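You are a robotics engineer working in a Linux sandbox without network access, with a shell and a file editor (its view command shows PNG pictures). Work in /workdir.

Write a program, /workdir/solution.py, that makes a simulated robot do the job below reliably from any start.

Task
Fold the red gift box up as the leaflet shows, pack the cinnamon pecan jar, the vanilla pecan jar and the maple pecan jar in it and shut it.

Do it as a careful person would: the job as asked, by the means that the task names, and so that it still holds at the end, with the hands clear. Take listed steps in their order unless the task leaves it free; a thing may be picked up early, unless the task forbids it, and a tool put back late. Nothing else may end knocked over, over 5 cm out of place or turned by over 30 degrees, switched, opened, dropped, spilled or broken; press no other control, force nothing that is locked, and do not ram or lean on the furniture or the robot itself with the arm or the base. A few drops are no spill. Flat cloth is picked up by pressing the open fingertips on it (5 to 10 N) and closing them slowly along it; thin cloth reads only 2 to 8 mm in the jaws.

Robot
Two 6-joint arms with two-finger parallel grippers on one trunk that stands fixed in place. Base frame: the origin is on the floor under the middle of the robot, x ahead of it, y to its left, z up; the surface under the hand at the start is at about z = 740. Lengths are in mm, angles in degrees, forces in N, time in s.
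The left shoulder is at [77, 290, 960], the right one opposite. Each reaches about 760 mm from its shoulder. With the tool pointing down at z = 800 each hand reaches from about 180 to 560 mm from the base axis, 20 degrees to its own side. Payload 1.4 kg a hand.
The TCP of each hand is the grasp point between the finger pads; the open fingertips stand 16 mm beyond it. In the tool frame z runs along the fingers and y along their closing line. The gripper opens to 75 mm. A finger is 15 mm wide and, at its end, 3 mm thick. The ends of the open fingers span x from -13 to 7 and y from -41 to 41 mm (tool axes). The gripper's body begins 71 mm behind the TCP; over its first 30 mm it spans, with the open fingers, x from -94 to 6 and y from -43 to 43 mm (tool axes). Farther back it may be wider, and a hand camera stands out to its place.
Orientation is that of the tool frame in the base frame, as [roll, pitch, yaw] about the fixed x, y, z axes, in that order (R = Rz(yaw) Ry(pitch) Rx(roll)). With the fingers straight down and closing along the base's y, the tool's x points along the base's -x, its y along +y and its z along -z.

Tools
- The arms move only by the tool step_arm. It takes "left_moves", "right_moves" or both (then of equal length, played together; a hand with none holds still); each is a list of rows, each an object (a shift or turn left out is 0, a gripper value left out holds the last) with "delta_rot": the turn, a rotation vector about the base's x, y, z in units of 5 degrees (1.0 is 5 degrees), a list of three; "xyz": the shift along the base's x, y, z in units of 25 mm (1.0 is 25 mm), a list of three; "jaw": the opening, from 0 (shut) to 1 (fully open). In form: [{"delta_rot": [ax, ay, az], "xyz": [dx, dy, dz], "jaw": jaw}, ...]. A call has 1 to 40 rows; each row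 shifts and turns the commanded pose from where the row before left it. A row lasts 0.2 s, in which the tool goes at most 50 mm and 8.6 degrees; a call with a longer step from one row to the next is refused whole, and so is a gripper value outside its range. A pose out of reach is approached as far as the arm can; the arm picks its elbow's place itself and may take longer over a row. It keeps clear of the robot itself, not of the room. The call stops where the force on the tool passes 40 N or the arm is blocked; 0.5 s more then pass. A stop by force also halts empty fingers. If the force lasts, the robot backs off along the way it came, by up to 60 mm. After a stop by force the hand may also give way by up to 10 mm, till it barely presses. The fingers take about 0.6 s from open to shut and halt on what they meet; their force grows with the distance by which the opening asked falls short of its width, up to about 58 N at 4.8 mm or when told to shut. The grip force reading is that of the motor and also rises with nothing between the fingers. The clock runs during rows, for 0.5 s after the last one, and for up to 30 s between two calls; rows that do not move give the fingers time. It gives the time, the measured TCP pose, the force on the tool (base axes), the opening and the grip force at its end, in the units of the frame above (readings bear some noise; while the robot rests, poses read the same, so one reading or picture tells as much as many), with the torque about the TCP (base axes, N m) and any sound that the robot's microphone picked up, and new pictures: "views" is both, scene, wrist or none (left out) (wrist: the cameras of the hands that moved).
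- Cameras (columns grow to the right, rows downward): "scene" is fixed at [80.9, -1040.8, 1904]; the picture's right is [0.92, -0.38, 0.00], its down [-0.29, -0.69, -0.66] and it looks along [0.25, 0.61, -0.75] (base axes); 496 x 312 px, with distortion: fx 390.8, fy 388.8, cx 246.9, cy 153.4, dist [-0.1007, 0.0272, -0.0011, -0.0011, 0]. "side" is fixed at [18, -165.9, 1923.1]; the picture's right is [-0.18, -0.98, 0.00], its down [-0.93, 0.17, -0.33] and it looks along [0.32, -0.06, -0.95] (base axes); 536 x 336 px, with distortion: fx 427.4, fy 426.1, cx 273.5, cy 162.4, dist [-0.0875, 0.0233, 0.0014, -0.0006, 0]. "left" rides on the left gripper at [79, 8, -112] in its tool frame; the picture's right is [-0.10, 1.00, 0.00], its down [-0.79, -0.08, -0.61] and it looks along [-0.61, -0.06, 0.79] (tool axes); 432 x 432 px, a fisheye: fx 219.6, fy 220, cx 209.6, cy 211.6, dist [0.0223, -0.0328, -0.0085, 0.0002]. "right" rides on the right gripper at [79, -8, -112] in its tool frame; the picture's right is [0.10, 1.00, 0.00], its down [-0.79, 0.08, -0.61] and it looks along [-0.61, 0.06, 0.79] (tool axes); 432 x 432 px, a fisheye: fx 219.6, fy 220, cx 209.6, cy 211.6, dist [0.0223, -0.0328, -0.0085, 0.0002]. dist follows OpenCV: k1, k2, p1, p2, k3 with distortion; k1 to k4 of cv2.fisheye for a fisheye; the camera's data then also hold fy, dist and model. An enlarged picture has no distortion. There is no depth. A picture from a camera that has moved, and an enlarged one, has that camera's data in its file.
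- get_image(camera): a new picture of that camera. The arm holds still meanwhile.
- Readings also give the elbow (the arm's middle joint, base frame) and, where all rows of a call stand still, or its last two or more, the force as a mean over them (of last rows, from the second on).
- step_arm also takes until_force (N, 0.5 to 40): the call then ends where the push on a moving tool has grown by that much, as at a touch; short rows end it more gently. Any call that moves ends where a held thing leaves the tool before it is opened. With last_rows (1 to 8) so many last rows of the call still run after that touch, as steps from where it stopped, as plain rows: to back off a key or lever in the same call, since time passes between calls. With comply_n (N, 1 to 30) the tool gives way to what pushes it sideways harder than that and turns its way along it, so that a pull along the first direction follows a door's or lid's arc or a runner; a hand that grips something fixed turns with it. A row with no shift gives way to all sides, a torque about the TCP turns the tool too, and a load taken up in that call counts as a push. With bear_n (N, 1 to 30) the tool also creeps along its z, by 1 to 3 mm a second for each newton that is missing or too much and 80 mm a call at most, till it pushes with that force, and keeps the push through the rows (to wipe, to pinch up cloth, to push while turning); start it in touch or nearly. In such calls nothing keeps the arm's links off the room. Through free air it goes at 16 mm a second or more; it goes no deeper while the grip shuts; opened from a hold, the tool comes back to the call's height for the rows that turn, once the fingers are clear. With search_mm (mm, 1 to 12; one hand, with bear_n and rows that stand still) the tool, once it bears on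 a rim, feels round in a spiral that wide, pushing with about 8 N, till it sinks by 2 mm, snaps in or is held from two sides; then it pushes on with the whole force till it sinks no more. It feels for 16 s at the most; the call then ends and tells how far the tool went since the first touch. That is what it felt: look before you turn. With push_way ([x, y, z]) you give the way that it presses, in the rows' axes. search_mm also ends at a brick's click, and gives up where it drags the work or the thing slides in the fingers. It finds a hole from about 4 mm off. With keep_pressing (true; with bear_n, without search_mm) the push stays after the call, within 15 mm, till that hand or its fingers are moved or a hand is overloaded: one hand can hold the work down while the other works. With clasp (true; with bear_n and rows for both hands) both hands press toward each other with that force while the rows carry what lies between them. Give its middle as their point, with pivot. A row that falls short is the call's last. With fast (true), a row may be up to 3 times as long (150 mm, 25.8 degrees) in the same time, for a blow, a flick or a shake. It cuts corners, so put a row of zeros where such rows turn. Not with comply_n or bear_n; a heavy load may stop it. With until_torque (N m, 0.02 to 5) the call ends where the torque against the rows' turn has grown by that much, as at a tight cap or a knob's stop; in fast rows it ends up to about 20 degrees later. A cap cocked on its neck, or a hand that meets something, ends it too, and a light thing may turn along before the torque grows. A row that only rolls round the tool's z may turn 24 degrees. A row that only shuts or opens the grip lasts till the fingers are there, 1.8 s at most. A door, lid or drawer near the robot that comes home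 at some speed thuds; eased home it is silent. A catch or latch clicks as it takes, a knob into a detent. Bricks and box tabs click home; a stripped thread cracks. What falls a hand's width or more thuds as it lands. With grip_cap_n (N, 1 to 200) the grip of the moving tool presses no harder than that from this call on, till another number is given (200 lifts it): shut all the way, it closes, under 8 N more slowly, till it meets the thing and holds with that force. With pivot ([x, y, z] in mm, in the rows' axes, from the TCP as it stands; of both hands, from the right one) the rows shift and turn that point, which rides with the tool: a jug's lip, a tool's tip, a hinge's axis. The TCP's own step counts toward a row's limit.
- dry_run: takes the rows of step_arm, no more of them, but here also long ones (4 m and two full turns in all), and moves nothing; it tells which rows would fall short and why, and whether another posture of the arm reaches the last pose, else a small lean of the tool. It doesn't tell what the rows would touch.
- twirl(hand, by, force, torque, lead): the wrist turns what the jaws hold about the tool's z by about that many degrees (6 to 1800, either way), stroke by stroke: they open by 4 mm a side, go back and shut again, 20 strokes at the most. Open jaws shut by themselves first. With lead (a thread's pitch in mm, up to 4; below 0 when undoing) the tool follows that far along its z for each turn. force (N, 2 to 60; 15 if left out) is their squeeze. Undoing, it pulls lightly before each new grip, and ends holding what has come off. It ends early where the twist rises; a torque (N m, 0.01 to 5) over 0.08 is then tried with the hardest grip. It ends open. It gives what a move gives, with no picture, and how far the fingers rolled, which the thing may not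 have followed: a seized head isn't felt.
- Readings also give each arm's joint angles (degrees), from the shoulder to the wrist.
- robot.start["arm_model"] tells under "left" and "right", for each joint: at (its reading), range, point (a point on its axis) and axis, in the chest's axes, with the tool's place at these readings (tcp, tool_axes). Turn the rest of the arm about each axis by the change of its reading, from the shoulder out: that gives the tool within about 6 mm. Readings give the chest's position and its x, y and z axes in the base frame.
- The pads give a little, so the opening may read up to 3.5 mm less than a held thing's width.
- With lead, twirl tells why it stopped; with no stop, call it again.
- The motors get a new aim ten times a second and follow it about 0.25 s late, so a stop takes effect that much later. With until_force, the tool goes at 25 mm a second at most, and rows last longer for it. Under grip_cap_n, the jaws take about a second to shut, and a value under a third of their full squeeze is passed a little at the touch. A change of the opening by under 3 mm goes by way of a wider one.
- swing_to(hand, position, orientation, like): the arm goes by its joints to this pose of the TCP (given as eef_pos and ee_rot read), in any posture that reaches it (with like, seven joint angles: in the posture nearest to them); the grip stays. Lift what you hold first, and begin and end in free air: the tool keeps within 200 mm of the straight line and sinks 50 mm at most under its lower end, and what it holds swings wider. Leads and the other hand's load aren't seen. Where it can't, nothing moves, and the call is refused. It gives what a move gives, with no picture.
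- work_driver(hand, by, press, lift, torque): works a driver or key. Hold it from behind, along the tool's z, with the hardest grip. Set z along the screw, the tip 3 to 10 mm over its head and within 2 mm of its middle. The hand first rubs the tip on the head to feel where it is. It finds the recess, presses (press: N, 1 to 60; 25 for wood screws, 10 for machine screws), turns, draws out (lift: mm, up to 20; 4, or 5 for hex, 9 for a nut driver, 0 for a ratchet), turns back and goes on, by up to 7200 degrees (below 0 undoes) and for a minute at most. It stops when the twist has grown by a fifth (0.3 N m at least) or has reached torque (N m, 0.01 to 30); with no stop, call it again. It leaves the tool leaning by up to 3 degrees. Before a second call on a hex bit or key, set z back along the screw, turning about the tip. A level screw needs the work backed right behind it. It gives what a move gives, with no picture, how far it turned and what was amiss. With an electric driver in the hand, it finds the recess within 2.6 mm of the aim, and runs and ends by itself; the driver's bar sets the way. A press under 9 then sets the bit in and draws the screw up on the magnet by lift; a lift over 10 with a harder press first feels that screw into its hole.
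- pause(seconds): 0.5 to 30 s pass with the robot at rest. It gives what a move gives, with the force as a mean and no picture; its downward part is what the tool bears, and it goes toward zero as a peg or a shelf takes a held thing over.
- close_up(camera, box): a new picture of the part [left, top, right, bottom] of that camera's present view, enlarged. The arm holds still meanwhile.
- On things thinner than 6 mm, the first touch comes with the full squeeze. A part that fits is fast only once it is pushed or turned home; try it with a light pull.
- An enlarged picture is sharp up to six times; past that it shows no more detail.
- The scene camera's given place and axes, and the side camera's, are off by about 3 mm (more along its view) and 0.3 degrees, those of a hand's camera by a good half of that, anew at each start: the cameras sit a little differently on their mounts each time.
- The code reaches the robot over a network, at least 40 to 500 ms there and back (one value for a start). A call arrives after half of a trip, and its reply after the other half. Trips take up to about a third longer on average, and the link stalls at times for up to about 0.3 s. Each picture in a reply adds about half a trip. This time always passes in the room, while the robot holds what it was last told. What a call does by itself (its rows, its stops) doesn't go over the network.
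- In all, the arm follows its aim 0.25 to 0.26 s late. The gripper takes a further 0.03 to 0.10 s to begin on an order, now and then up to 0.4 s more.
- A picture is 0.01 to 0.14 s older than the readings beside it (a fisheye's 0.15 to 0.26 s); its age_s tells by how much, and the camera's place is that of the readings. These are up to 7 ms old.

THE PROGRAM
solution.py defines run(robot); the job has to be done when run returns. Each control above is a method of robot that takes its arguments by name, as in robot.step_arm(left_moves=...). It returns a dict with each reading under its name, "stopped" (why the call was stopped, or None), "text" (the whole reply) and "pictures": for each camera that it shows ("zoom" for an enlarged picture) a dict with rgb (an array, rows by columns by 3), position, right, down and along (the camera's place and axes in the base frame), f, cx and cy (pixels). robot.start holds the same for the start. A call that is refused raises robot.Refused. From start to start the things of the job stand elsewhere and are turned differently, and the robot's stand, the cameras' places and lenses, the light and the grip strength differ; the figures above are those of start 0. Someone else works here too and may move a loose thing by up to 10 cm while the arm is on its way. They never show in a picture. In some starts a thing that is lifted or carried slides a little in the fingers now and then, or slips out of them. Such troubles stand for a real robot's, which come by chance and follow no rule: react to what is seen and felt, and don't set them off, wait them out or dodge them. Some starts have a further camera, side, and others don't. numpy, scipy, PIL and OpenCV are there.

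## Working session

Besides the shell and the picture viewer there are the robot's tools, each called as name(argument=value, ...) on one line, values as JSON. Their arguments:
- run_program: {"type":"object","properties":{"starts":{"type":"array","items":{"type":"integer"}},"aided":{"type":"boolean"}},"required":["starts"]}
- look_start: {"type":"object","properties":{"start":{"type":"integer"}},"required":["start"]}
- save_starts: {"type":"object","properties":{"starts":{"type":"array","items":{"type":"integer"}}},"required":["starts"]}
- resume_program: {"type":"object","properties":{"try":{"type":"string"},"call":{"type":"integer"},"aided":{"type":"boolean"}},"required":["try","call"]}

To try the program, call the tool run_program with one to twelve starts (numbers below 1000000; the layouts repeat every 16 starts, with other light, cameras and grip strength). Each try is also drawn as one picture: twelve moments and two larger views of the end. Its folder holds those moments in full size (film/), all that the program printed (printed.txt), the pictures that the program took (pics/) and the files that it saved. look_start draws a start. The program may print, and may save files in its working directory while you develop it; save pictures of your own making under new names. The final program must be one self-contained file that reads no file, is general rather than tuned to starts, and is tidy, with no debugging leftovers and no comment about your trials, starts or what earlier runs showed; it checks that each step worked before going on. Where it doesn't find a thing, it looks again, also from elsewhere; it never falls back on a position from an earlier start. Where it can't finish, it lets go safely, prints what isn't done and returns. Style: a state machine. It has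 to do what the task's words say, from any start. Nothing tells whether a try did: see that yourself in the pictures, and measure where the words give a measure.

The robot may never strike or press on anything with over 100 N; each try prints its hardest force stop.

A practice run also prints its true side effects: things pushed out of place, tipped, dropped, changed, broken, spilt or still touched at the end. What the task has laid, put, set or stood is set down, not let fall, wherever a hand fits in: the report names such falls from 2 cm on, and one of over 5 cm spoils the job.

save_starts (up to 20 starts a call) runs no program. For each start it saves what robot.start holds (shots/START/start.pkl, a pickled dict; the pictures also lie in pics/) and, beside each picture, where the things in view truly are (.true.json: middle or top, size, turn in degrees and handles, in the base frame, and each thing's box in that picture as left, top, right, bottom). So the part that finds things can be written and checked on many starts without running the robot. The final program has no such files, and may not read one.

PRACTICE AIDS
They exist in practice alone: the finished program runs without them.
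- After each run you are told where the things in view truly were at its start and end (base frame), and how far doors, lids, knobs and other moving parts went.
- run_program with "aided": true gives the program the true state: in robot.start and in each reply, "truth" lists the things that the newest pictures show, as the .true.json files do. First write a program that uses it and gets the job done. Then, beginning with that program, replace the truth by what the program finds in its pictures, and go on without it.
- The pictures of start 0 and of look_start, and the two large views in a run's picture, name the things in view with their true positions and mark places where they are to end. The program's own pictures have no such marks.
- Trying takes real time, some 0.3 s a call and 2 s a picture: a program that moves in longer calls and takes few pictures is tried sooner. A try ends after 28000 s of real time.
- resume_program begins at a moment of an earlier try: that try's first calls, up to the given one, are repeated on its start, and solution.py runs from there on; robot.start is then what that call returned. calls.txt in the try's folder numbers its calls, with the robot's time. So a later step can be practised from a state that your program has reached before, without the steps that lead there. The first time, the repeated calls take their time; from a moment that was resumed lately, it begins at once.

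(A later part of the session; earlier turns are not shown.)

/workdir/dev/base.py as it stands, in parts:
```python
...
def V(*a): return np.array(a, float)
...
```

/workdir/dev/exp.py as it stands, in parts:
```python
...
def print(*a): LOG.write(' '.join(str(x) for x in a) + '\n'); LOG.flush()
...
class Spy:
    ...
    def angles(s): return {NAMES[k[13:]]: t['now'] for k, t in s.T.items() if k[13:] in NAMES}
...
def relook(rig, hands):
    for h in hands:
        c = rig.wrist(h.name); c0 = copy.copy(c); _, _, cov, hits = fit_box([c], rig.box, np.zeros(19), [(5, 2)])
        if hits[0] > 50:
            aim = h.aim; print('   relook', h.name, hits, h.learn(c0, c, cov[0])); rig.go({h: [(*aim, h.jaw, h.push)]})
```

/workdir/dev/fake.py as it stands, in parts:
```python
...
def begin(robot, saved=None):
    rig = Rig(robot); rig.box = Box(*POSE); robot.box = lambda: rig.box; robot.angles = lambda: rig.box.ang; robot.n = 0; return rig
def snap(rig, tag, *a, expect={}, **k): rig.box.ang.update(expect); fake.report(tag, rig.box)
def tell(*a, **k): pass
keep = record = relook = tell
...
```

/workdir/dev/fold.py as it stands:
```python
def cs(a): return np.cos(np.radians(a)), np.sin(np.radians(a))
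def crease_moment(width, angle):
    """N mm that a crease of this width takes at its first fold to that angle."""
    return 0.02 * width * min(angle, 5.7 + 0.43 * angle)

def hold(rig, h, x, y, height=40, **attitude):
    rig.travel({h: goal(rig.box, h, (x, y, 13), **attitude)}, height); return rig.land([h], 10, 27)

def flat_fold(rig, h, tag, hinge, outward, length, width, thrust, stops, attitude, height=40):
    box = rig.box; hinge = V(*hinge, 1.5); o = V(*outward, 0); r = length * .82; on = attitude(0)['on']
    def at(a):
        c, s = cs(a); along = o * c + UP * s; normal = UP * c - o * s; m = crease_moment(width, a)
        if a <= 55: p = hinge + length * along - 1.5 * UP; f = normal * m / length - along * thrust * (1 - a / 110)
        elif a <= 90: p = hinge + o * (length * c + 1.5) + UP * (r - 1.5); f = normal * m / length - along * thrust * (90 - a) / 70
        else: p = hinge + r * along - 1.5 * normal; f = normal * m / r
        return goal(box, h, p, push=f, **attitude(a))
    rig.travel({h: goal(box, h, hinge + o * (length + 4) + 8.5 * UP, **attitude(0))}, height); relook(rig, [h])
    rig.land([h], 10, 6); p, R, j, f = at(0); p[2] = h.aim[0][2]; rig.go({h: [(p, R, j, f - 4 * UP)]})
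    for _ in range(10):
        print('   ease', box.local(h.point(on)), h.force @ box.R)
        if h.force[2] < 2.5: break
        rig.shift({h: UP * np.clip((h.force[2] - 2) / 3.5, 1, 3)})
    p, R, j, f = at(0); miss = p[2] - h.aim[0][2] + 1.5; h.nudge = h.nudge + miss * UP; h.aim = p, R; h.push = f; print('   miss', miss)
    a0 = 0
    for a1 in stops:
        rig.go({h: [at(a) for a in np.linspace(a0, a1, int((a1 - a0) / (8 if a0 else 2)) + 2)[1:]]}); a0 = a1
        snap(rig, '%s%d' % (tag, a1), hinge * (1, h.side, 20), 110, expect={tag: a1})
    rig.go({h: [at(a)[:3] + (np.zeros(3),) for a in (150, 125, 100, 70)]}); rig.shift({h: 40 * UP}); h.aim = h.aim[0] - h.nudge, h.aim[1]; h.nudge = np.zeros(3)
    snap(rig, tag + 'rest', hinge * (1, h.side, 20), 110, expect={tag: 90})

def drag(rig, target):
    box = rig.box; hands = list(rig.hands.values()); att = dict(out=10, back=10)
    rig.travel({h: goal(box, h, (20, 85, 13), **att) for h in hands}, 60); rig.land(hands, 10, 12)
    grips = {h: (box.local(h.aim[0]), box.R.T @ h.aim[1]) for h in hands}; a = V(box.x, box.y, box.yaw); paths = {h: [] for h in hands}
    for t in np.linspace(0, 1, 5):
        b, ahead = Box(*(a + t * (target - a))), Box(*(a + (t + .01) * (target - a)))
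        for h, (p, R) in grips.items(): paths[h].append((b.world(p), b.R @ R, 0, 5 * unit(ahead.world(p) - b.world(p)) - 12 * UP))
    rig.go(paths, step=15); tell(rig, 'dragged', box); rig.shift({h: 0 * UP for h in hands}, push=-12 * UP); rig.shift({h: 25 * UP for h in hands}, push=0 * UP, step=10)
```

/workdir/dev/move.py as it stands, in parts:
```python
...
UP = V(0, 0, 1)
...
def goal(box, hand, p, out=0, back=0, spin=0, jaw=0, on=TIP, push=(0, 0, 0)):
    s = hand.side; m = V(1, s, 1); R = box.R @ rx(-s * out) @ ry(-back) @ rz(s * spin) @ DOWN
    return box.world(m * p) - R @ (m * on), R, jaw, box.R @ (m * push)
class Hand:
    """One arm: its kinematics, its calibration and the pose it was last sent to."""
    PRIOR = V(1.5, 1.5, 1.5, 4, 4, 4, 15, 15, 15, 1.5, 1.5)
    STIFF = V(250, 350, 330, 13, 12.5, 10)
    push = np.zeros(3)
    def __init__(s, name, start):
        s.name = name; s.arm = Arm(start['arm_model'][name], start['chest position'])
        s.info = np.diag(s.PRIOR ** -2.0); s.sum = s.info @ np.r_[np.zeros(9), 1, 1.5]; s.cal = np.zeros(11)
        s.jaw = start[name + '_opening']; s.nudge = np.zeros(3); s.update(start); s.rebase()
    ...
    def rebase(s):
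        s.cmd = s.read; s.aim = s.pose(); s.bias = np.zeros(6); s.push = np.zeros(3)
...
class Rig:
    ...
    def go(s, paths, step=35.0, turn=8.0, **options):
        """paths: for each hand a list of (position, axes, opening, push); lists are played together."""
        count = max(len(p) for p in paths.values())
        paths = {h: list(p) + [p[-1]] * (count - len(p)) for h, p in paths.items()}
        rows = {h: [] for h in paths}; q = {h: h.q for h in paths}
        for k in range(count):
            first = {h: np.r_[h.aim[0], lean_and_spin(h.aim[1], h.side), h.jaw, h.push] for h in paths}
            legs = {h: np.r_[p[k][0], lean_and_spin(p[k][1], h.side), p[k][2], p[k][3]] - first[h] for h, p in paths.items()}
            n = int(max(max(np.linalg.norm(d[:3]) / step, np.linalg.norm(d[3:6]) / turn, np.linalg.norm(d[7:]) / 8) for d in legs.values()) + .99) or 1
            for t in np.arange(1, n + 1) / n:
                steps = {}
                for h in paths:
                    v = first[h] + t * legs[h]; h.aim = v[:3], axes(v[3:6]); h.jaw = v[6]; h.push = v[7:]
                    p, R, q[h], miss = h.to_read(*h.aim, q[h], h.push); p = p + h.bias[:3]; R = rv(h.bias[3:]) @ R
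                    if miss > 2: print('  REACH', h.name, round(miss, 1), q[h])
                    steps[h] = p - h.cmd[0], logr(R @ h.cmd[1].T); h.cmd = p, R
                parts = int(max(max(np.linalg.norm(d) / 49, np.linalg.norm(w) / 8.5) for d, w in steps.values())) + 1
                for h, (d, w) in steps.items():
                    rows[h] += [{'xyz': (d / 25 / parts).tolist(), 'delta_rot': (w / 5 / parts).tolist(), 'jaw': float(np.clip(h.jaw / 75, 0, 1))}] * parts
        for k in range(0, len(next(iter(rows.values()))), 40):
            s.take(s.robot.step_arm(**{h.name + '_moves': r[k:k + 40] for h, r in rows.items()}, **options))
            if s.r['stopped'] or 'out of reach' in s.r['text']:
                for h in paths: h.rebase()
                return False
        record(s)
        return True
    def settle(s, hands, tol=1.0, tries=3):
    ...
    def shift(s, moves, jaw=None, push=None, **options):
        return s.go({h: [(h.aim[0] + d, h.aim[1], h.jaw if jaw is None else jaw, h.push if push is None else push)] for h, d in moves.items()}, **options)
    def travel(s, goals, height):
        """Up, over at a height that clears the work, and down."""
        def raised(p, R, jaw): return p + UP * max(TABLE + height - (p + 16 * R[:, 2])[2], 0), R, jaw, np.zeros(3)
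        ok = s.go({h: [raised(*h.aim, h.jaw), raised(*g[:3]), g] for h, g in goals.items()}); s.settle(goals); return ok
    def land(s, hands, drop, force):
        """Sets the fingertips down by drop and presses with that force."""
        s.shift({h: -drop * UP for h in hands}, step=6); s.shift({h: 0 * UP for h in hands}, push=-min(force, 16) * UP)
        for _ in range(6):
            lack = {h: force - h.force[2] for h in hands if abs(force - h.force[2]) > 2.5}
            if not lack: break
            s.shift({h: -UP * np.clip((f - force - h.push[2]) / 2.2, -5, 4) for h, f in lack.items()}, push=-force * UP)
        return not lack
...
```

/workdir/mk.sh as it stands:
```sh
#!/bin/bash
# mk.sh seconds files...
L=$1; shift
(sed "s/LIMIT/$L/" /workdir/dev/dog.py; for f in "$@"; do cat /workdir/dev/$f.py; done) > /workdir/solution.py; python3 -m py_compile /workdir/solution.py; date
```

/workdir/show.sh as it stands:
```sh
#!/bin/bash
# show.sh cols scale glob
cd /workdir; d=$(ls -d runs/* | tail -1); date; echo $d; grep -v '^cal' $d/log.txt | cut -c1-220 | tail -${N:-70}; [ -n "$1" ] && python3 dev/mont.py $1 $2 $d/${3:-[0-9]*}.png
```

```bash
cd /workdir; cat dev/fake.py dev/dog.py dev/mont.py; cat dev/e7.py
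```

```text
# offline kinematic check: python3 dev/fake.py [x y yaw]  (runs solution.py with a fake robot)
import sys, pickle, os
os.chdir('/workdir/tmp'); FAKE = True
exec(open('/workdir/solution.py').read())
from scipy.spatial import cKDTree
import builtins
def print(*a): builtins.print(*a)
def _box(lo, hi, g=9):
    ax = [np.linspace(a, b, max(2, int((b - a) / g) + 1)) for a, b in zip(lo, hi)]; P = np.stack(np.meshgrid(*ax), -1).reshape(-1, 3)
    return P[((P == lo) | (P == hi)).any(1)]
OUT = np.array([(6.5,16),(-7,16),(-38.5,-21),(-54.5,-37),(-70.5,-46),(-91.5,-52),(-91.5,-62),(6.5,-62)], float)
_f = np.concatenate([np.linspace(a, b, int(np.linalg.norm(b - a) / 3) + 2) for a, b in zip(OUT, np.roll(OUT, -1, 0))] + [np.array([(x, z) for x in range(-90, 6, 7) for z in range(-60, 16, 7) if cv2.pointPolygonTest(OUT.astype('f4'), (x, z), False) > 0])])
def cloud(name, w):
    t = np.interp(-_f[:, 1], (-16, 12, 54), (3, 8.5, 25)); sg = 1 if name == 'left' else -1
    parts = {'finger': np.concatenate([np.c_[_f[:, 0], s * (w / 2 + k * t), _f[:, 1]] for s in (1, -1) for k in (0, 1)]),
      'body': np.r_[_box(V(-94, -48, -85), V(6, 48, -62)), _box(V(-92, -w / 2 - 25, -72), V(6, w / 2 + 25, -60))],
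      'motor': np.array([(-44 + r * np.cos(a), r * np.sin(a), z) for z in range(-270, -80, 10) for r in [32 if z > -170 else 45] for a in np.arange(0, 6.28, .3)]),
      'camera': np.r_[np.linspace((-14, 0, -105), (80, 8 * sg, -118), 14), _box(V(72, 8 * sg - 14, -140), V(104, 8 * sg + 14, -106))]}
    return np.concatenate(list(parts.values())), np.concatenate([[k] * len(v) for k, v in parts.items()])
class Fake:
    Refused = RuntimeError
    def __init__(s):
        s.start = pickle.load(open('/workdir/shots/9/start.pkl', 'rb')); s.r = {k: v for k, v in s.start.items() if k not in ('pictures', 'truth')}; s.r['text'] = ''
        s.arm = {h: Arm(s.start['arm_model'][h], s.start['chest position']) for h in HANDS}; s.p = {h: read_pose(s.r, h) for h in HANDS}
        s.q = {h: s.arm[h].at.copy() for h in HANDS}; s.w = dict.fromkeys(HANDS, 75.); s.t = 0; s.box = None; s.worst = {}
    def note(s, k, d, what):
        if d < s.worst.get(k, (1e9,))[0]: s.worst[k] = (round(float(d)), what)
    def clouds(s):
        C = {}
        for h in HANDS:
            P, lab = cloud(h, s.w[h]); C[h] = (P @ s.p[h][1].T + s.p[h][0], lab, P)
        return C
    def check(s):
        C = s.clouds(); L = {}
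        for h in HANDS:
            P, lab, T = C[h]; m = T[:, 2] < -5; k = np.argmin(P[m, 2]); s.note('table', P[m, 2][k] - TABLE, h[0] + lab[m][k])
            d = np.hypot(np.maximum(P[:, 0] - 155, 0), np.maximum(np.abs(P[:, 2] - 812) - 23, 0)); s.note('beam', d.min(), h[0] + lab[d.argmin()])
            J = s.arm[h].fk(s.q[h])[2]; L[h] = np.r_[np.linspace(J[2], J[3], 12), np.linspace(J[3], J[4], 4)]
            m = np.minimum(s.q[h] - s.arm[h].range[:, 0], s.arm[h].range[:, 1] - s.q[h]); s.note('joint', m.min(), h[0] + str(m.argmin()))
        d, i = cKDTree(C['left'][0]).query(C['right'][0]); k = d.argmin(); s.note('hands', d[k], C['left'][1][i[k]] + '/' + C['right'][1][k])
        s.note('hands', cKDTree(L['left']).query(L['right'])[0].min() - 90, 'arms')
        for a, b in (HANDS, HANDS[::-1]): s.note('hands', cKDTree(C[a][0]).query(L[b])[0].min() - 45, 'hand/arm')
    def card(s, box, skip=()):
        pl = box.placed(); out = []
        for h, (P, lab, T) in s.clouds().items():
            for i, n in enumerate(PANELS):
                if n in skip: continue
                q = (P - pl[1][i]) @ pl[0][i]; poly = np.array(PANELS[n][3], 'f4'); near = np.flatnonzero((np.abs(q[:, 2]) < 9) & (q[:, :2] > poly.min(0) - 9).all(1) & (q[:, :2] < poly.max(0) + 9).all(1))
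                if not len(near): continue
                d = np.array([np.hypot(max(abs(q[k, 2]) - 1.5, 0), max(-cv2.pointPolygonTest(poly, (float(q[k, 0]), float(q[k, 1])), True), 0)) for k in near])
                if d.min() < 5: k = near[d < max(d.min() + .1, 2)]; out.append('%s:%s-%s %d z%d..%d' % (h[0], lab[near[d.argmin()]], n, d.min(), T[k, 2].min(), T[k, 2].max()))
        return out
    def step_arm(s, left_moves=None, right_moves=None, **kw):
        M = {h: m for h, m in zip(HANDS, (left_moves, right_moves)) if m}
        for k in range(len(left_moves or right_moves)):
            for h, m in M.items():
                r = m[k]; s.p[h] = s.p[h][0] + 25 * np.array(r['xyz']), rv(5 * np.array(r['delta_rot'])) @ s.p[h][1]; s.w[h] = 75 * r['jaw']
                s.q[h], miss = s.arm[h].ik(*s.p[h], s.q[h])
                if np.linalg.norm(r['xyz']) > 2 or np.linalg.norm(r['delta_rot']) > 1.72: print('ROW TOO LONG')
            s.check(); s.t += .2
        for h, (P, _, _) in s.clouds().items():
            s.r[h + '_eef_pos'] = s.p[h][0]; s.r[h + '_ee_rot'] = Rot.from_matrix(s.p[h][1]).as_euler('xyz', degrees=True); s.r[h + '_opening'] = s.w[h]
            s.r[h + '_joint angles'] = np.insert(s.q[h], 2, 0); s.r[h + '_force'] = [0, 0, max(0, 744 - P[:, 2].min()) * 12]
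        s.t += .8; s.r['time'] = s.t; return dict(s.r)
    def pause(s, seconds): return dict(s.r)
    def report(s, tag, box):
        lim = {'table': 6, 'beam': 25, 'joint': 8, 'hands': 25}
        print('%-14s t=%d' % (tag, s.t), ' '.join('%s=%d(%s)' % (k, *v) for k, v in s.worst.items() if v[0] < lim[k]), '|', ', '.join(s.card(box))); s.worst = {}
fake = Fake(); POSE = [float(a) for a in sys.argv[1:4]] or [388, 30, 8]
def begin(robot, saved=None):
    rig = Rig(robot); rig.box = Box(*POSE); robot.box = lambda: rig.box; robot.angles = lambda: rig.box.ang; robot.n = 0; return rig
def snap(rig, tag, *a, expect={}, **k): rig.box.ang.update(expect); fake.report(tag, rig.box)
def tell(*a, **k): pass
keep = record = relook = tell
Hand.STIFF = Hand.STIFF * 1e6
Rig.land = lambda s, hands, drop, force: s.shift({h: -drop * UP for h in hands})
run(fake)
import threading as _th, os as _os
def _bark():
    open('WATCHDOG', 'w').write('fired'); _os._exit(3)
_dog = _th.Timer(LIMIT, _bark); _dog.daemon = True; _dog.start()
import sys as _sys
__name__ = 'sol'
class _Mod:
    def __getattr__(s, k):
        try: return globals()[k]
        except KeyError: raise AttributeError(k)
_sys.modules['sol'] = _Mod()
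import sys,glob,cv2,numpy as np
# usage: mont.py cols scale files...
cols=int(sys.argv[1]); sc=float(sys.argv[2]); fs=sys.argv[3:]
ims=[cv2.imread(f) for f in fs]
H=max(i.shape[0] for i in ims);W=max(i.shape[1] for i in ims)
out=np.zeros((H*((len(ims)+cols-1)//cols),W*cols,3),np.uint8)
for k,(i,f) in enumerate(zip(ims,fs)):
    cv2.putText(i,f.split('/')[-1][:-4],(3,16),0,0.55,(0,255,255),2)
    out[H*(k//cols):H*(k//cols)+i.shape[0],W*(k%cols):W*(k%cols)+i.shape[1]]=i
cv2.imwrite('/workdir/tmp/a.png',cv2.resize(out,None,fx=sc,fy=sc,interpolation=cv2.INTER_AREA if sc<1 else cv2.INTER_CUBIC))
def run(robot):
    rig = begin(robot, '009_start9/state'); box = rig.box; L, Rt = rig.hands['left'], rig.hands['right']
    at = (0, -39, 16)
    def B(z, a, jaw, x=-48.5): return tip(box, (x, -45, z), ry(a) @ rz(90), jaw, at)
    def where(t): p = box.local(Rt.pose()[0] + Rt.pose()[1] @ at); print('   tip', t, p, Rt.force @ box.R, Rt.opening, rig.r['right_gripper_force'], logr(box.R.T @ Rt.pose()[1] @ (rz(90) @ DOWN).T), rig.r['right_moment']); return p
    def see(tag): where(tag); snap(rig, tag, (-60, 0, 20), 110, ('scene',), ['right'])
    rig.go({'left': [tip(box, (-50, 330, 150), rz(0), 75)], 'right': [B(12, -2, 75)]})
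    c = rig.wrist('right'); c0 = copy.copy(c); _, _, cov, hits = fit_box([c], box, np.zeros(19), [(5, 2)]); print(hits, Rt.learn(c0, c, cov[0]))
    rig.go({'right': [B(12, -2.5, 75)]}); rig.settle(['right'])
    rig.go({'right': [B(3, -2.5, 75)]}); rig.press(['right'], 24); z0 = box.local(Rt.aim[0] + Rt.aim[1] @ at)[2]; where('press')
    Rt.jaw = 0; rig.go({'right': [B(z0, -2.5, 0)]}, grip_cap_n=14); where('squeeze')
    Rt.jaw = 55; rig.go({'right': [B(z0 - 1, 12, 55)]}, turn=4); see('a12'); rig.go({'right': [B(z0 - 2, 31, 55)]}, turn=4); see('a31')
    rig.go({'right': [B(z0 + 10, 31, 75)]}); see('open')
    rig.go({'right': [B(z0 + 70, 25, 75)]}); see('off')
    keep(rig, 'front')
    a0 = rig.robot.angles().get('front', 5); box = rig.robot.box()
    if a0 < 4: return
    at = (0, 0, 16); R2 = ry(-35) @ rz(90)
    def arc(r, a, R): return tip(box, (-56.5 - r * np.cos(np.radians(a)), -60, r * np.sin(np.radians(a))), R, 0, at)
    rig.go({'left': [tip(box, (10, 85, 12), rz(-90), 30)], 'right': [arc(110, 35, R2), arc(75, 5, R2)]}); rig.settle(HANDS); rig.shift({'left': V(0, 0, -9)}); rig.press(['left'], 20)
    for top in (90, 125):
        rig.go({'right': [arc(55, a, R2 if a < 100 else ry(-15) @ rz(90)) for a in np.linspace(6, top, 7)]}, step=15); see('a%d' % top)
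        rig.go({'right': [arc(55, a, R2) for a in np.linspace(top - 20, 10, 4)]}); see('rel%d' % top)
    rig.robot.pause(seconds=5); see('later')
    keep(rig, 'front2')
```

```bash
cd /workdir; python3 - <<'E'
s=open('dev/fold.py').read()
i=s.index('def flat_fold'); j=s.index('def drag')
new='''def pry(rig, h, tag, hinge, outward, length, height=40):
    """Pinches a flat panel between its edge and its crease and rocks it up."""
    box = rig.box; o = V(*outward, 0); jaw = min(length + 10, 75); at = V(*hinge, 3)
    def g(z, a, width, order, press):
        att = dict(back=-a, spin=-90, on=(0, width / 2, 16)) if o[0] else dict(out=-a * o[1], on=(0, -o[1] * width / 2, 16))
        p, R, _, f = goal(box, h, at - o * (width - length) / 2 + z * UP, push=-press * UP, **att); return p, R, order, f
    rig.travel({h: g(10, -2.5, jaw, jaw, 0)}, height); relook(rig, [h]); rig.settle([h])
    rig.land([h], 10, 20); z = (h.aim[0] - g(0, -2.5, jaw, 0, 0)[0])[2]; tell(rig, 'landed %.1f' % z, box)
    rig.go({h: [g(z, -2.5, length, 0, 20)]}, grip_cap_n=12); tell(rig, 'pinched', box); w = h.opening
    rig.go({h: [g(z, -2.5, length, w - 10, 20), g(z, 10, length, w - 10, 20)]}, turn=2)
    rig.go({h: [g(z, 32, length, w - 10, 20)]}, turn=4); snap(rig, tag + 'up', at * (1, h.side, 5), 110, expect={tag: 30})
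    rig.go({h: [g(z, 32, jaw, jaw, 5)] * 3 + [g(25, 25, jaw, jaw, 0), g(40, 0, jaw, jaw, 0)]}, grip_cap_n=200); snap(rig, tag + 'pried', at * (1, h.side, 5), 110, expect={tag: 13})

BALL = (0, 0, 10)
def sweep(rig, h, tag, hinge, outward, length, width, stops, attitude, height=40):
    box = rig.box; hinge = V(*hinge, 1.5); o = V(*outward, 0); a0 = box.ang[tag]; r = length - 8
    def at(a, load=1, gap=0):
        c, s = cs(a); along = o * c + UP * s; normal = UP * c - o * s; f = normal * crease_moment(width, a) / r
        if a < 90: p = hinge + length * along + (7.5 + gap) * o - 8 * UP; p[2] = max(p[2], 8); f = f - along * 3 * c
        else: p = hinge + r * along - (7.5 + gap) * normal
        return goal(box, h, p, push=load * f, on=BALL, **attitude(a))
    rig.travel({h: at(a0, 0, 6)}, height); relook(rig, [h]); rig.settle([h]); tell(rig, 'ready', box)
    for a1 in stops:
        rig.go({h: [at(a) for a in np.linspace(a0, a1, int((a1 - a0) / 7) + 2)]}); a0 = a1
        snap(rig, '%s%d' % (tag, a1), hinge * (1, h.side, 20), 110, expect={tag: a1})
        if a1 > 140:
            a0 = .57 * (a1 - 10); rig.go({h: [at(a, k, 10 * (1 - k)) for a, k in zip(np.linspace(a1, a0, 7), np.linspace(.8, 0, 7))]})
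            snap(rig, tag + 'rest', hinge * (1, h.side, 20), 110, expect={tag: a0})
    rig.shift({h: 40 * UP})

'''
open('dev/fold.py','w').write(s[:i]+new+s[j:])
E
cat > dev/e9.py <<'E'
def run(robot):
    rig = begin(robot, '022_start9/drag'); box = rig.box; L, R = rig.hands['left'], rig.hands['right']
    rig.go({L: [goal(box, L, (0, 230, 90), out=10)]})
    for _ in range(3):
        if box.ang['front'] < 10: pry(rig, R, 'front', (-56.5, 40), (-1, 0), 65.2)
    keep(rig, 'pried')
    hold(rig, L, 38, 62, out=17, back=10)
    sweep(rig, R, 'front', (-56.5, 35), (-1, 0), 65.2, 200, (90, 150, 168), lambda a: dict(out=np.interp(a, (40, 130), (12, 28)), spin=-145))
    keep(rig, 'front')
E
./mk.sh 900 base model see move exp fold e9; python3 dev/fake.py 401 14 4
```

```text
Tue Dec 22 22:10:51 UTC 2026
frontup        t=13 joint=2(r3) | r:finger-front 0 z16..16
frontpried     t=15 joint=2(r3) | 
front90        t=25 beam=11(rbody) | l:finger-base 0 z13..16, r:finger-front 0 z-1..16
front150       t=28  | l:finger-base 0 z13..16, r:finger-front 0 z10..16
frontrest      t=30  | l:finger-base 0 z13..16
front168       t=34 joint=7(r5) | l:finger-base 0 z13..16, r:finger-front 0 z10..16
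frontrest      t=36 joint=7(r5) | l:finger-base 0 z13..16
```

resume_program(try="022_start9", call=26, aided=true)

```text
start 9: the program ran to its end; ended at 120 s after 51 calls; force stops 1, the hardest at 40 N; side effects: gift box is still touched; picture: runs/028_start9/film.png
truly, at the start (base frame, mm): red gift box middle [388.0, 30.0, 741.0], turned -82.0 degrees; cinnamon pecan jar middle [518.0, 240.0, 761.0], turned -59.0 degrees; red gift box inside top [392.0, 31.0, 743.0], turned -82.0 degrees; vanilla pecan jar middle [604.0, 217.0, 761.0], turned 11.0 degrees; maple pecan jar middle [361.0, -273.0, 761.0], turned -90.0 degrees; red gift box right front ear middle [319.0, -106.0, 741.0], turned to -0.0 degrees (shut 90.0, open 0.0); red gift box right outer wall middle [407.0, -104.0, 741.0], turned to -0.0 degrees (shut 90.0, open 0.0); red gift box front wall middle [300.0, 18.0, 741.0], turned to 0.0 degrees (shut 90.0, open 0.0); red gift box right wall top middle [412.0, -140.0, 741.0], turned to 0.0 degrees (shut 90.0, open 0.0); red gift box right inner wall middle [417.0, -175.0, 741.0], turned to 0.0 degrees (shut 90.0, open 0.0); red gift box right back ear middle [492.0, -81.0, 741.0], turned to 0.0 degrees (shut 90.0, open 0.0); large flame ring middle [355.0, 380.0, 749.0], turned -81.0 degrees; red gift box back wall middle [476.0, 43.0, 741.0], turned to -0.0 degrees (shut 90.0, open 0.0); red gift box left front ear middle [284.0, 142.0, 741.0], turned to -0.0 degrees (shut 90.0, open 0.0); red gift box left outer wall middle [369.0, 165.0, 741.0], turned to -0.0 degrees (shut 90.0, open 0.0); red gift box right lid wing middle [579.0, -60.0, 741.0], turned to 0.0 degrees (shut 90.0, open 0.0)
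truly, at the end (base frame, mm): red gift box middle [489.0, 34.0, 741.0], turned -50.0 degrees; cinnamon pecan jar middle [499.0, 251.0, 761.0], turned -43.0 degrees; red gift box inside top [492.0, 36.0, 743.0], turned -50.0 degrees; vanilla pecan jar middle [605.0, 278.0, 761.0], turned -12.0 degrees; maple pecan jar middle [361.0, -273.0, 761.0], turned -90.0 degrees; red gift box left outer wall middle [402.0, 138.0, 742.0], turned to 0.1 degrees (shut 90.0, open 0.0); red gift box left back ear middle [476.0, 186.0, 742.0], turned to 0.3 degrees (shut 90.0, open 0.0); red gift box front wall middle [424.0, -21.0, 756.0], turned to 27.2 degrees (shut 90.0, open 0.0); red gift box back wall middle [557.0, 91.0, 741.0], turned to 0.0 degrees (shut 90.0, open 0.0); red gift box left wall top middle [379.0, 165.0, 742.0], turned to -0.1 degrees (shut 90.0, open 0.0); red gift box left front ear middle [344.0, 75.0, 756.0], turned to 0.0 degrees (shut 90.0, open 0.0); red gift box right front ear middle [505.0, -116.0, 756.0], turned to 0.0 degrees (shut 90.0, open 0.0); red gift box left inner wall middle [356.0, 192.0, 742.0], turned to -0.0 degrees (shut 90.0, open 0.0); red gift box left lid wing middle [550.0, 236.0, 742.0], turned to 0.3 degrees (shut 90.0, open 0.0); red gift box right outer wall middle [576.0, -71.0, 742.0], turned to 0.0 degrees (shut 90.0, open 0.0); red gift box lid middle [624.0, 147.0, 741.0], turned to -0.0 degrees (shut 90.0, open 0.0)
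truly, parts that move: red gift box right front ear turns from 90 (shut) to 0 (open) degrees: -0 at the start, -0 to -0 on the way, 0 at the end; red gift box right outer wall turns from 90 (shut) to 0 (open) degrees: -0 at the start, -0 to 0.2 on the way, 0 at the end; red gift box front wall turns from 90 (shut) to 0 (open) degrees: 0 at the start, 0 to 54.4 on the way, 27.2 at the end; red gift box right wall top turns from 90 (shut) to 0 (open) degrees: 0 at the start, 0 to 0 on the way, -0 at the end; red gift box right inner wall turns from 90 (shut) to 0 (open) degrees: 0 at the start, 0 to 0 on the way, -0 at the end; red gift box right back ear turns from 90 (shut) to 0 (open) degrees: 0 at the start, 0 to 0.4 on the way, 0.4 at the end; red gift box back wall turns from 90 (shut) to 0 (open) degrees: -0 at the start, -0.1 to 0.1 on the way, 0 at the end; red gift box left front ear turns from 90 (shut) to 0 (open) degrees: -0 at the start, -0 to -0 on the way, 0 at the end
```

```bash
cd /workdir; ./show.sh 3 0.7
```

```text
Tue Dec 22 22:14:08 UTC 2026
runs/028_start9
   relook right [113] [ 0.9 -2.1 -2.2 -0.5  0.3 -0.1]
   landed 0.0 | l 0,228,89 e 0,-2,-1 F 1,0,0 o0 | r -91,-41,1 e -2,-1,0 F -2,-1,18 o74
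   pinched | l 0,228,89 e 0,-2,-1 F 0,0,-1 o0 | r -91,-41,1 e -2,-1,0 F 1,2,21 o68
   frontup | l 0,228,89 e 0,-2,-1 F 2,0,0 o0 | r -81,-42,16 e 3,-2,-4 F -6,-2,17 o59
# 38 frontup t 59.5 box 401 14 742 4 0 front=5
   frontpried | l 0,228,90 e 0,-2,0 F 1,0,0 o0 | r -88,-40,42 e 1,0,-1 F 2,3,0 o74
# 40 frontpried t 62.7 box 404 15 742 4 0 front=5
   relook right [108] [ 1.2 -1.6 -1.6 -0.5  0.1 -0.1]
   landed 0.0 | l -3,228,90 e 0,-2,0 F 1,0,0 o0 | r -91,-40,1 e -2,0,0 F 2,1,19 o74
   pinched | l -3,228,90 e 0,-2,0 F 1,-1,-1 o0 | r -91,-40,1 e -2,0,-1 F 0,1,22 o68
   frontup | l -3,227,90 e 0,-2,0 F 1,0,0 o0 | r -82,-41,17 e 2,-1,-4 F -5,-1,22 o61
# 51 frontup t 81.7 box 403 15 741 4 0 front=37
   frontpried | l -2,227,90 e 0,-2,0 F 1,0,-1 o0 | r -92,-38,40 e -3,2,-3 F 3,3,-1 o75
# 53 frontpried t 84.8 box 404 15 742 4 0 front=12
KEEP pried 53
   relook right [93] [ 1.1 -0.  -1.6 -0.3  0.2  0.2]
   ready | l 34,68,-2 e -4,6,-2 F 0,1,27 o0 | r -133,-34,2 e 0,0,0 F -4,-1,14 o0
   front90 | l 37,67,-2 e -1,5,-2 F 0,-1,26 o0 | r -87,-45,45 e -23,-12,-8 F -7,-4,7 o0
# 68 front90 t 106.1 box 414 12 741 9 0 front=54
   > 69 stopped in row 9 (left hand): the force on the tool passed its limit at 40 N (the readings are from after the stop)
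   front150 | l 48,65,4 e 15,2,3 F -1,2,6 o0 | r -86,-51,31 e 0,0,0 F 3,1,-2 o0
# 70 front150 t 109.1 box 444 14 741 21 0 front=27
  REACH right 19.0 [  32.7   35.4  104.3   35.    62.3 -118. ]
  REACH right 37.8 [  31.5   38.5   99.3   35.6   62.4 -118. ]
  REACH right 56.0 [  30.4   41.7   94.    36.2   62.4 -118. ]
  REACH right 55.2 [  30.6   38.9   96.5   36.4   62.4 -118. ]
  REACH right 53.4 [  31.1   36.    99.6   36.1   63.1 -118. ]
  REACH right 49.3 [  32.3   33.3  102.6   35.7   65.2 -118. ]
  REACH right 45.0 [  33.6   30.8  105.9   34.9   67.4 -118. ]
  REACH right 40.3 [  35.    28.7  109.2   33.6   69.5 -118. ]
  REACH right 35.2 [  36.6   26.6  112.7   32.3   71.7 -118. ]
   frontrest | l 44,65,4 e 26,1,4 F 2,2,7 o0 | r -86,-36,51 e 0,-3,-1 F 3,0,-2 o0
# 72 frontrest t 112.7 box 489 34 741 40 0 front=27
  REACH right 68.1 [  34.2   31.6  104.4   38.6   71.3 -118. ]
  REACH right 99.8 [  32.1   36.8   95.4   45.3   71.2 -118. ]
  REACH right 130.4 [  30.3   42.4   85.4   52.6   71.2 -118. ]
  REACH right 131.8 [  30.    44.1   82.1   54.4   70.1 -118. ]
  REACH right 133.2 [  29.7   45.9   79.    56.1   68.9 -118. ]
  REACH right 134.7 [  29.5   47.7   75.8   57.8   67.7 -118. ]
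  REACH right 136.1 [  29.2   49.6   72.6   59.4   66.6 -118. ]
  REACH right 137.6 [  28.9   51.7   69.4   61.    65.4 -118. ]
  REACH right 139.1 [  28.6   53.8   66.1   62.6   64.2 -118. ]
  REACH right 140.6 [  28.4   56.1   62.9   64.    63.1 -118. ]
  REACH right 140.9 [  28.3   58.1   60.    65.    62.6 -118. ]
  REACH right 140.4 [  28.5   59.9   57.5   65.6   62.6 -118. ]
  REACH right 140.0 [  28.6   61.7   55.2   66.1   62.6 -118. ]
  REACH right 139.6 [  28.7   63.4   53.2   66.4   62.6 -118. ]
  REACH right 139.3 [  28.7   65.    51.5   66.5   62.6 -118. ]
  REACH right 139.1 [  28.8   66.4   50.2   66.4   62.6 -118. ]
   > 73 right hand out of reach, approached as far as the arm can: row 2 (row 2: joint 6 at its end (1 is at the shoulder); short by 27.0 mm and 2.0 degrees)
   front168 | l 15,61,4 e 25,-7,4 F 3,1,7 o0 | r -120,-9,52 e 0,0,0 F -3,1,1 o0
# 74 front168 t 114.6 box 489 34 741 40 0 front=27
  REACH right 27.9 [  33.2   37.1   96.8   39.9   70.  -118. ]
  REACH right 56.1 [  31.9   43.3   87.9   44.8   68.  -118. ]
  REACH right 84.0 [  30.7   49.8   77.8   50.6   66.1 -118. ]
  REACH right 111.6 [  29.7   57.1   65.8   57.6   64.3 -118. ]
  REACH right 139.1 [  28.8   66.1   50.3   66.5   62.6 -118. ]
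  REACH right 139.7 [  28.6   62.8   53.7   66.5   62.6 -118. ]
  REACH right 140.6 [  28.4   59.1   58.4   65.6   62.6 -118. ]
  REACH right 141.4 [  28.2   55.1   64.1   64.    62.8 -118. ]
  REACH right 138.7 [  28.7   50.6   71.    60.8   65.  -118. ]
  REACH right 136.0 [  29.1   46.5   77.7   57.4   67.2 -118. ]
  REACH right 133.4 [  29.7   43.    84.2   53.7   69.5 -118. ]
   frontrest | l 15,61,4 e 25,-7,4 F 3,1,8 o0 | r -102,-40,49 e -28,-7,-4 F 4,-1,-1 o0
# 76 frontrest t 118.3 box 489 34 741 40 0 front=27
  REACH right 133.4 [  29.7   41.2   82.4   57.3   69.5 -118. ]
  REACH right 133.4 [  29.7   39.7   80.2   61.    69.5 -118. ]
KEEP front 77
```

View /workdir/tmp/a.png

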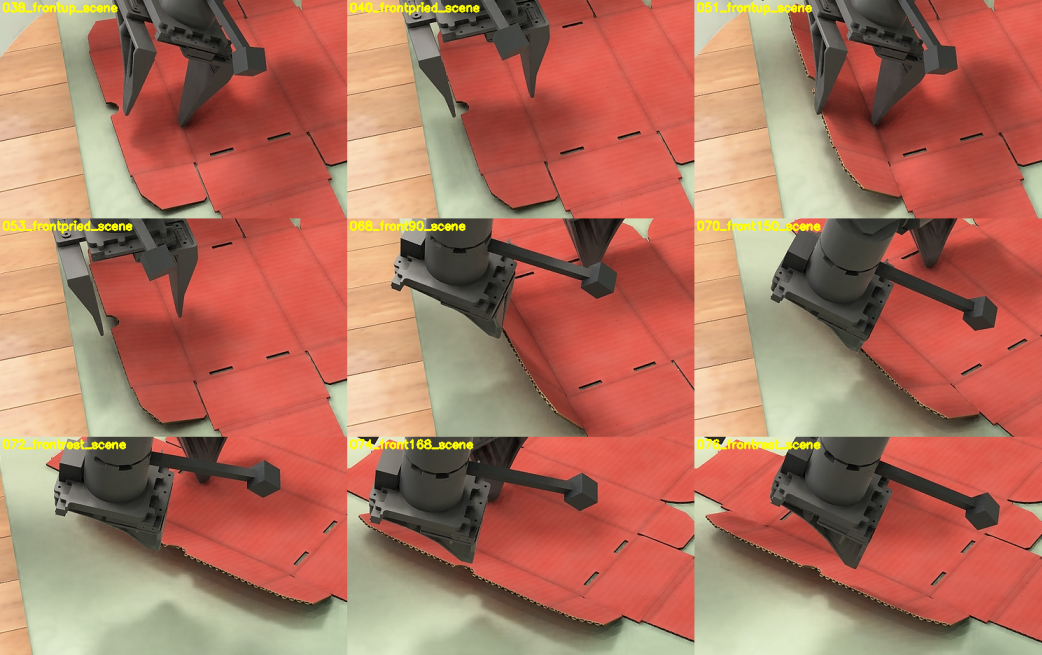

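```bash
cd /workdir; python3 - <<'E'
s=open('dev/move.py').read()
s=s.replace("if miss > 2: print('  REACH', h.name, round(miss, 1), q[h])","if miss > 12: raise Trouble('the %s hand cannot reach %s %s' % (h.name, np.round(v[:6]), q[h]))")
s=s.replace("class Hand:","class Trouble(Exception):\n    \"\"\"A step cannot go on as planned.\"\"\"\nclass Hand:")
s=s.replace("""                for h in paths: h.rebase()
                return False""","""                for h in paths: h.rebase()
                raise Trouble(s.r['stopped'] or 'out of reach')""")
open('dev/move.py','w').write(s)
s=open('dev/exp.py').read()
s+='''def run(robot):
    rig = begin(robot, SAVED)
    try: trial(rig, rig.box, rig.hands['left'], rig.hands['right'])
    except Trouble as e: print('TROUBLE', e); snap(rig, 'trouble')
'''
open('dev/exp.py','w').write(s)
s=open('dev/fold.py').read()
i=s.index('def pry'); j=s.index('def drag')
new='''class Hinge:
    """A crease that lies on the table, as one hand works on it."""
    def __init__(s, rig, hand, name, point, outward, length, width):
        s.box, s.hand, s.name, s.point, s.out, s.length, s.width = rig.box, hand, name, V(*point, 1.5), V(*outward, 0), length, width
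    def along(s, angle): c, n = cs(angle); return s.out * c + UP * n
    def goal(s, p, angle, jaw=0, across=0, push=(0, 0, 0), aside=0):
        """The fingertips at p from the crease, the tool in line with a panel at that angle; across picks a point toward the inner finger."""
        if s.out[0]: return goal(s.box, s.hand, s.point + p, aside, 90 - angle, -90, jaw, (0, across, 16), push)
        return goal(s.box, s.hand, s.point + p, 90 - angle, aside, 0, jaw, (0, -across, 16), push)
    def snap(s, rig, tag, angle): snap(rig, s.name + '_' + tag, s.point * (1, s.hand.side, 15), 100, expect={s.name: angle})

def pry(rig, c, height=40):
    """Pinches a flat panel between its edge and its crease and rocks it up."""
    h = c.hand; wide = min(c.length + 11, 75)
    rig.travel({h: c.goal(c.out * c.length / 2 + 10 * UP, 87.5, wide)}, height); relook(rig, [h]); rig.settle([h])
    p = h.aim[0]; rig.land([h], 10, 20); z = (h.aim[0] - p)[2] + 11.5
    def g(angle, gap, order, press=20, up=0): return c.goal((z + up) * UP - c.out * (gap - c.length) / 2, angle, order, gap / 2, -press * UP)
    for top in (110, 120, 120):
        rig.go({h: [g(87.5, wide, wide)] * 2 + [g(87.5, c.length, c.length - 10)] * 4}, grip_cap_n=12)
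        rig.go({h: [g(96, c.length, c.length - 10), g(top, c.length, c.length - 10)] + [g(top, c.length, c.length - 10)] + [g(top, wide, wide, 10)] * 3}, turn=4)
        tell(rig, 'rocked', c.box)
    rig.go({h: [g(100, wide, wide, 0, 30)]}, grip_cap_n=200); c.snap(rig, 'pried', 13)

def clamp(rig, c, height=40):
    """Takes a slightly raised panel by its edge and brings it up to 55 degrees."""
    h = c.hand; start = c.box.ang[c.name]; edge = c.length * c.along(start) - 1.5 * UP
    depth = min((edge[2] - 2) / c.along(55)[2], 18); tip = edge - depth * c.along(55)
    rig.travel({h: c.goal(tip + c.out * (5 + depth * cs(55)[0]), 55, 30, -15)}, height); relook(rig, [h]); rig.settle([h]); tell(rig, 'ready', c.box)
    rig.go({h: [c.goal(tip, 55, w, -w / 2) for w in (30, 30, 24, 19, 15)] + [c.goal(tip, 55, 0, -7)] * 3}, step=6); tell(rig, 'shut', c.box)
    c.reach = c.length - depth
    rig.go({h: [c.goal(c.length * c.along(a) - depth * c.along(55), 55, 0, -w) for a, w in zip(np.linspace(start, 55, 6), np.linspace(6, 0, 6))]}); c.snap(rig, 'clamped', 55)

def swing(rig, c, *angles):
    path = [a for a0, a1 in zip(angles, angles[1:]) for a in np.linspace(a0, a1, int(abs(a1 - a0) / 7.5) + 2)]
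    rig.go({c.hand: [c.goal(c.reach * c.along(a), a) for a in path]})

def let_go(rig, c, angle):
    rig.go({c.hand: [c.goal(c.reach * c.along(angle), angle, 30)] * 3 + [c.goal((c.length + 15) * c.along(angle), angle, 30)]})

def push_over(rig, hinges, top, aside=0, lean=70, height=85):
    """Presses standing panels over with the tips of the shut fingers, and lets them come back."""
    def at(c, a, load, gap=0):
        r = c.length - 12; normal = c.along(a + 90)
        return c.goal(r * c.along(a) - (4.5 + gap) * normal - 3 * UP, lean, push=load * normal * crease_moment(c.width, a) / r, aside=aside)
    rig.travel({c.hand: at(c, c.box.ang[c.name], 0, 12) for c in hinges}, height)
    rig.go({c.hand: [at(c, a, min(k / 8, 1)) for k, a in enumerate(np.linspace(c.box.ang[c.name], top, 16))] for c in hinges})
    for c in hinges: c.snap(rig, 'over', top)
    rest = .57 * (top - 10)
    rig.go({c.hand: [at(c, a, k, 10 * (1 - k) ** 3) for a, k in zip(np.linspace(top, rest, 8), np.linspace(.8, 0, 8))] for c in hinges})
    rig.shift({c.hand: 35 * UP for c in hinges})
    for c in hinges: c.snap(rig, 'rest', rest)

'''
open('dev/fold.py','w').write(s[:i]+new+s[j:])
E
cat > dev/e9.py <<'E'
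SAVED = '022_start9/drag'
def trial(rig, box, L, R):
    rig.go({L: [goal(box, L, (0, 230, 90), out=10)]})
    c = Hinge(rig, R, 'front', (-56.5, 40), (-1, 0), 65.2, 200)
    pry(rig, c); keep(rig, 'pried')
    clamp(rig, c); swing(rig, c, 55, 118); c.snap(rig, 'top', 118); swing(rig, c, 118, 66); let_go(rig, c, 66); c.snap(rig, 'free', 62); keep(rig, 'swung')
    hold(rig, L, 38, 62, out=20, back=10, height=90)
    push_over(rig, [c], 165, aside=20)
    keep(rig, 'front')
E
./mk.sh 900 base model see move exp fold e9; python3 dev/fake.py 401 14 4
```

```text
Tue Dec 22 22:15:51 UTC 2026
front_pried    t=26 joint=5(r3) | 
front_clamped  t=33  | r:finger-front 0 z0..16
TROUBLE the right hand cannot reach [379. -28. 801.  -2.  28.  94.] [ 39.2  86.    7.6  88.   74.3 -58. ]
trouble        t=33  | r:finger-front 0 z0..16
```

```bash
cd /workdir; sed -i 's/118/108/g; s/66/60/g; s/, 62); keep/, 56); keep/' dev/e9.py; ./mk.sh 900 base model see move exp fold e9; python3 dev/fake.py 401 14 4
```

```text
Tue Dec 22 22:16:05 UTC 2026
front_pried    t=26 joint=5(r3) | 
front_clamped  t=33  | r:finger-front 0 z0..16
front_top      t=36  | r:finger-front 0 z0..16
front_free     t=40  | 
front_over     t=50  | l:finger-base 0 z13..16, r:finger-front 0 z13..16
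front_rest     t=53  | l:finger-base 0 z13..16
```

resume_program(try="022_start9", call=26, aided=true)

```text
start 9: the program ran to its end; ended at 95 s after 26 calls; force stops 1, the hardest at 41 N; side effects: gift box front is still touched; picture: runs/029_start9/film.png
truly, at the start (base frame, mm): red gift box middle [388.0, 30.0, 741.0], turned -82.0 degrees; cinnamon pecan jar middle [518.0, 240.0, 761.0], turned -59.0 degrees; red gift box inside top [392.0, 31.0, 743.0], turned -82.0 degrees; vanilla pecan jar middle [604.0, 217.0, 761.0], turned 11.0 degrees; maple pecan jar middle [361.0, -273.0, 761.0], turned -90.0 degrees; red gift box right front ear middle [319.0, -106.0, 741.0], turned to -0.0 degrees (shut 90.0, open 0.0); red gift box right outer wall middle [407.0, -104.0, 741.0], turned to -0.0 degrees (shut 90.0, open 0.0); red gift box front wall middle [300.0, 18.0, 741.0], turned to 0.0 degrees (shut 90.0, open 0.0); red gift box right wall top middle [412.0, -140.0, 741.0], turned to 0.0 degrees (shut 90.0, open 0.0); red gift box right inner wall middle [417.0, -175.0, 741.0], turned to 0.0 degrees (shut 90.0, open 0.0); red gift box right back ear middle [492.0, -81.0, 741.0], turned to 0.0 degrees (shut 90.0, open 0.0); large flame ring middle [355.0, 380.0, 749.0], turned -81.0 degrees; red gift box back wall middle [476.0, 43.0, 741.0], turned to -0.0 degrees (shut 90.0, open 0.0); red gift box left front ear middle [284.0, 142.0, 741.0], turned to -0.0 degrees (shut 90.0, open 0.0); red gift box left outer wall middle [369.0, 165.0, 741.0], turned to -0.0 degrees (shut 90.0, open 0.0); red gift box right lid wing middle [579.0, -60.0, 741.0], turned to 0.0 degrees (shut 90.0, open 0.0)
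truly, at the end (base frame, mm): red gift box middle [408.0, 14.0, 742.0], turned -86.0 degrees; cinnamon pecan jar middle [518.0, 240.0, 761.0], turned -59.0 degrees; red gift box inside top [412.0, 15.0, 743.0], turned -86.0 degrees; vanilla pecan jar middle [604.0, 217.0, 761.0], turned 11.0 degrees; maple pecan jar middle [361.0, -273.0, 761.0], turned -90.0 degrees; red gift box front wall middle [320.0, 8.0, 747.0], turned to 10.0 degrees (shut 90.0, open 0.0); red gift box right front ear middle [330.0, -117.0, 747.0], turned to 0.0 degrees (shut 90.0, open 0.0); red gift box left inner wall middle [391.0, 221.0, 742.0], turned to -0.0 degrees (shut 90.0, open 0.0); red gift box left wall top middle [394.0, 186.0, 742.0], turned to -0.0 degrees (shut 90.0, open 0.0); red gift box left outer wall middle [397.0, 150.0, 742.0], turned to 0.0 degrees (shut 90.0, open 0.0); red gift box right outer wall middle [418.0, -121.0, 742.0], turned to 0.0 degrees (shut 90.0, open 0.0); red gift box left front ear middle [311.0, 132.0, 747.0], turned to 0.0 degrees (shut 90.0, open 0.0); large flame ring middle [355.0, 380.0, 749.0], turned -81.0 degrees; red gift box left back ear middle [485.0, 146.0, 742.0], turned to 0.0 degrees (shut 90.0, open 0.0); red gift box right wall top middle [421.0, -157.0, 742.0], turned to -0.0 degrees (shut 90.0, open 0.0); red gift box right inner wall middle [424.0, -192.0, 742.0], turned to -0.0 degrees (shut 90.0, open 0.0)
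truly, parts that move: red gift box right front ear turns from 90 (shut) to 0 (open) degrees: -0 at the start, -0 to -0 on the way, 0 at the end; red gift box right outer wall turns from 90 (shut) to 0 (open) degrees: -0 at the start, -0 to 0.2 on the way, 0 at the end; red gift box front wall turns from 90 (shut) to 0 (open) degrees: 0 at the start, 0 to 13.9 on the way, 10 at the end; red gift box right wall top turns from 90 (shut) to 0 (open) degrees: 0 at the start, 0 to 0 on the way, -0 at the end; red gift box right inner wall turns from 90 (shut) to 0 (open) degrees: 0 at the start, 0 to 0 on the way, -0 at the end; red gift box right back ear turns from 90 (shut) to 0 (open) degrees: 0 at the start, 0 to 0 on the way, 0 at the end; red gift box back wall turns from 90 (shut) to 0 (open) degrees: -0 at the start, -0.4 to -0 on the way, -0.1 at the end; red gift box left front ear turns from 90 (shut) to 0 (open) degrees: -0 at the start, -0 to -0 on the way, 0 at the end
```

```bash
cd /workdir; ./show.sh 3 0.7
```

```text
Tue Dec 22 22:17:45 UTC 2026
runs/029_start9
   relook right [114] [ 1.2 -2.7 -2.6 -0.6  0.3 -0.1]
   rocked | l 0,228,89 e 0,-2,-1 F 2,0,-1 o0 | r -91,-42,17 e -4,-2,2 F -1,2,10 o74
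   rocked | l 0,228,90 e 0,-2,0 F 1,-1,-1 o0 | r -85,-41,22 e -1,-1,1 F -5,-2,6 o74
   rocked | l 0,228,90 e 0,-2,0 F 1,0,0 o0 | r -88,-41,22 e -4,-1,0 F -5,-2,7 o74
   front_pried | l 0,228,90 e 0,-2,0 F 1,-1,0 o0 | r -88,-40,40 e 0,0,0 F 4,4,-2 o75
# 44 front_pried t 84.8 box 402 15 742 5 0 front=13
KEEP pried 44
   relook right [169] [ 0.8 -0.2 -2.4 -0.7  0.1  1. ]
   ready | l 3,227,90 e 0,-2,0 F 1,0,0 o0 | r -112,-40,13 e 1,0,1 F -7,3,13 o29
   > 51 stopped in row 7 (right hand): the force on the tool passed its limit at 41 N (the readings are from after the stop)
TROUBLE stopped in row 7 (right hand): the force on the tool passed its limit at 41 N (the readings are from after the stop); the commanded pose is now the measured one
   trouble | l 3,228,90 e 0,-2,0 F -1,0,-1 o0 | r -104,-41,10 e 0,0,0 F -2,0,1 o15
# 52 trouble t 94.8 box 408 14 742 4 0 front=10
```

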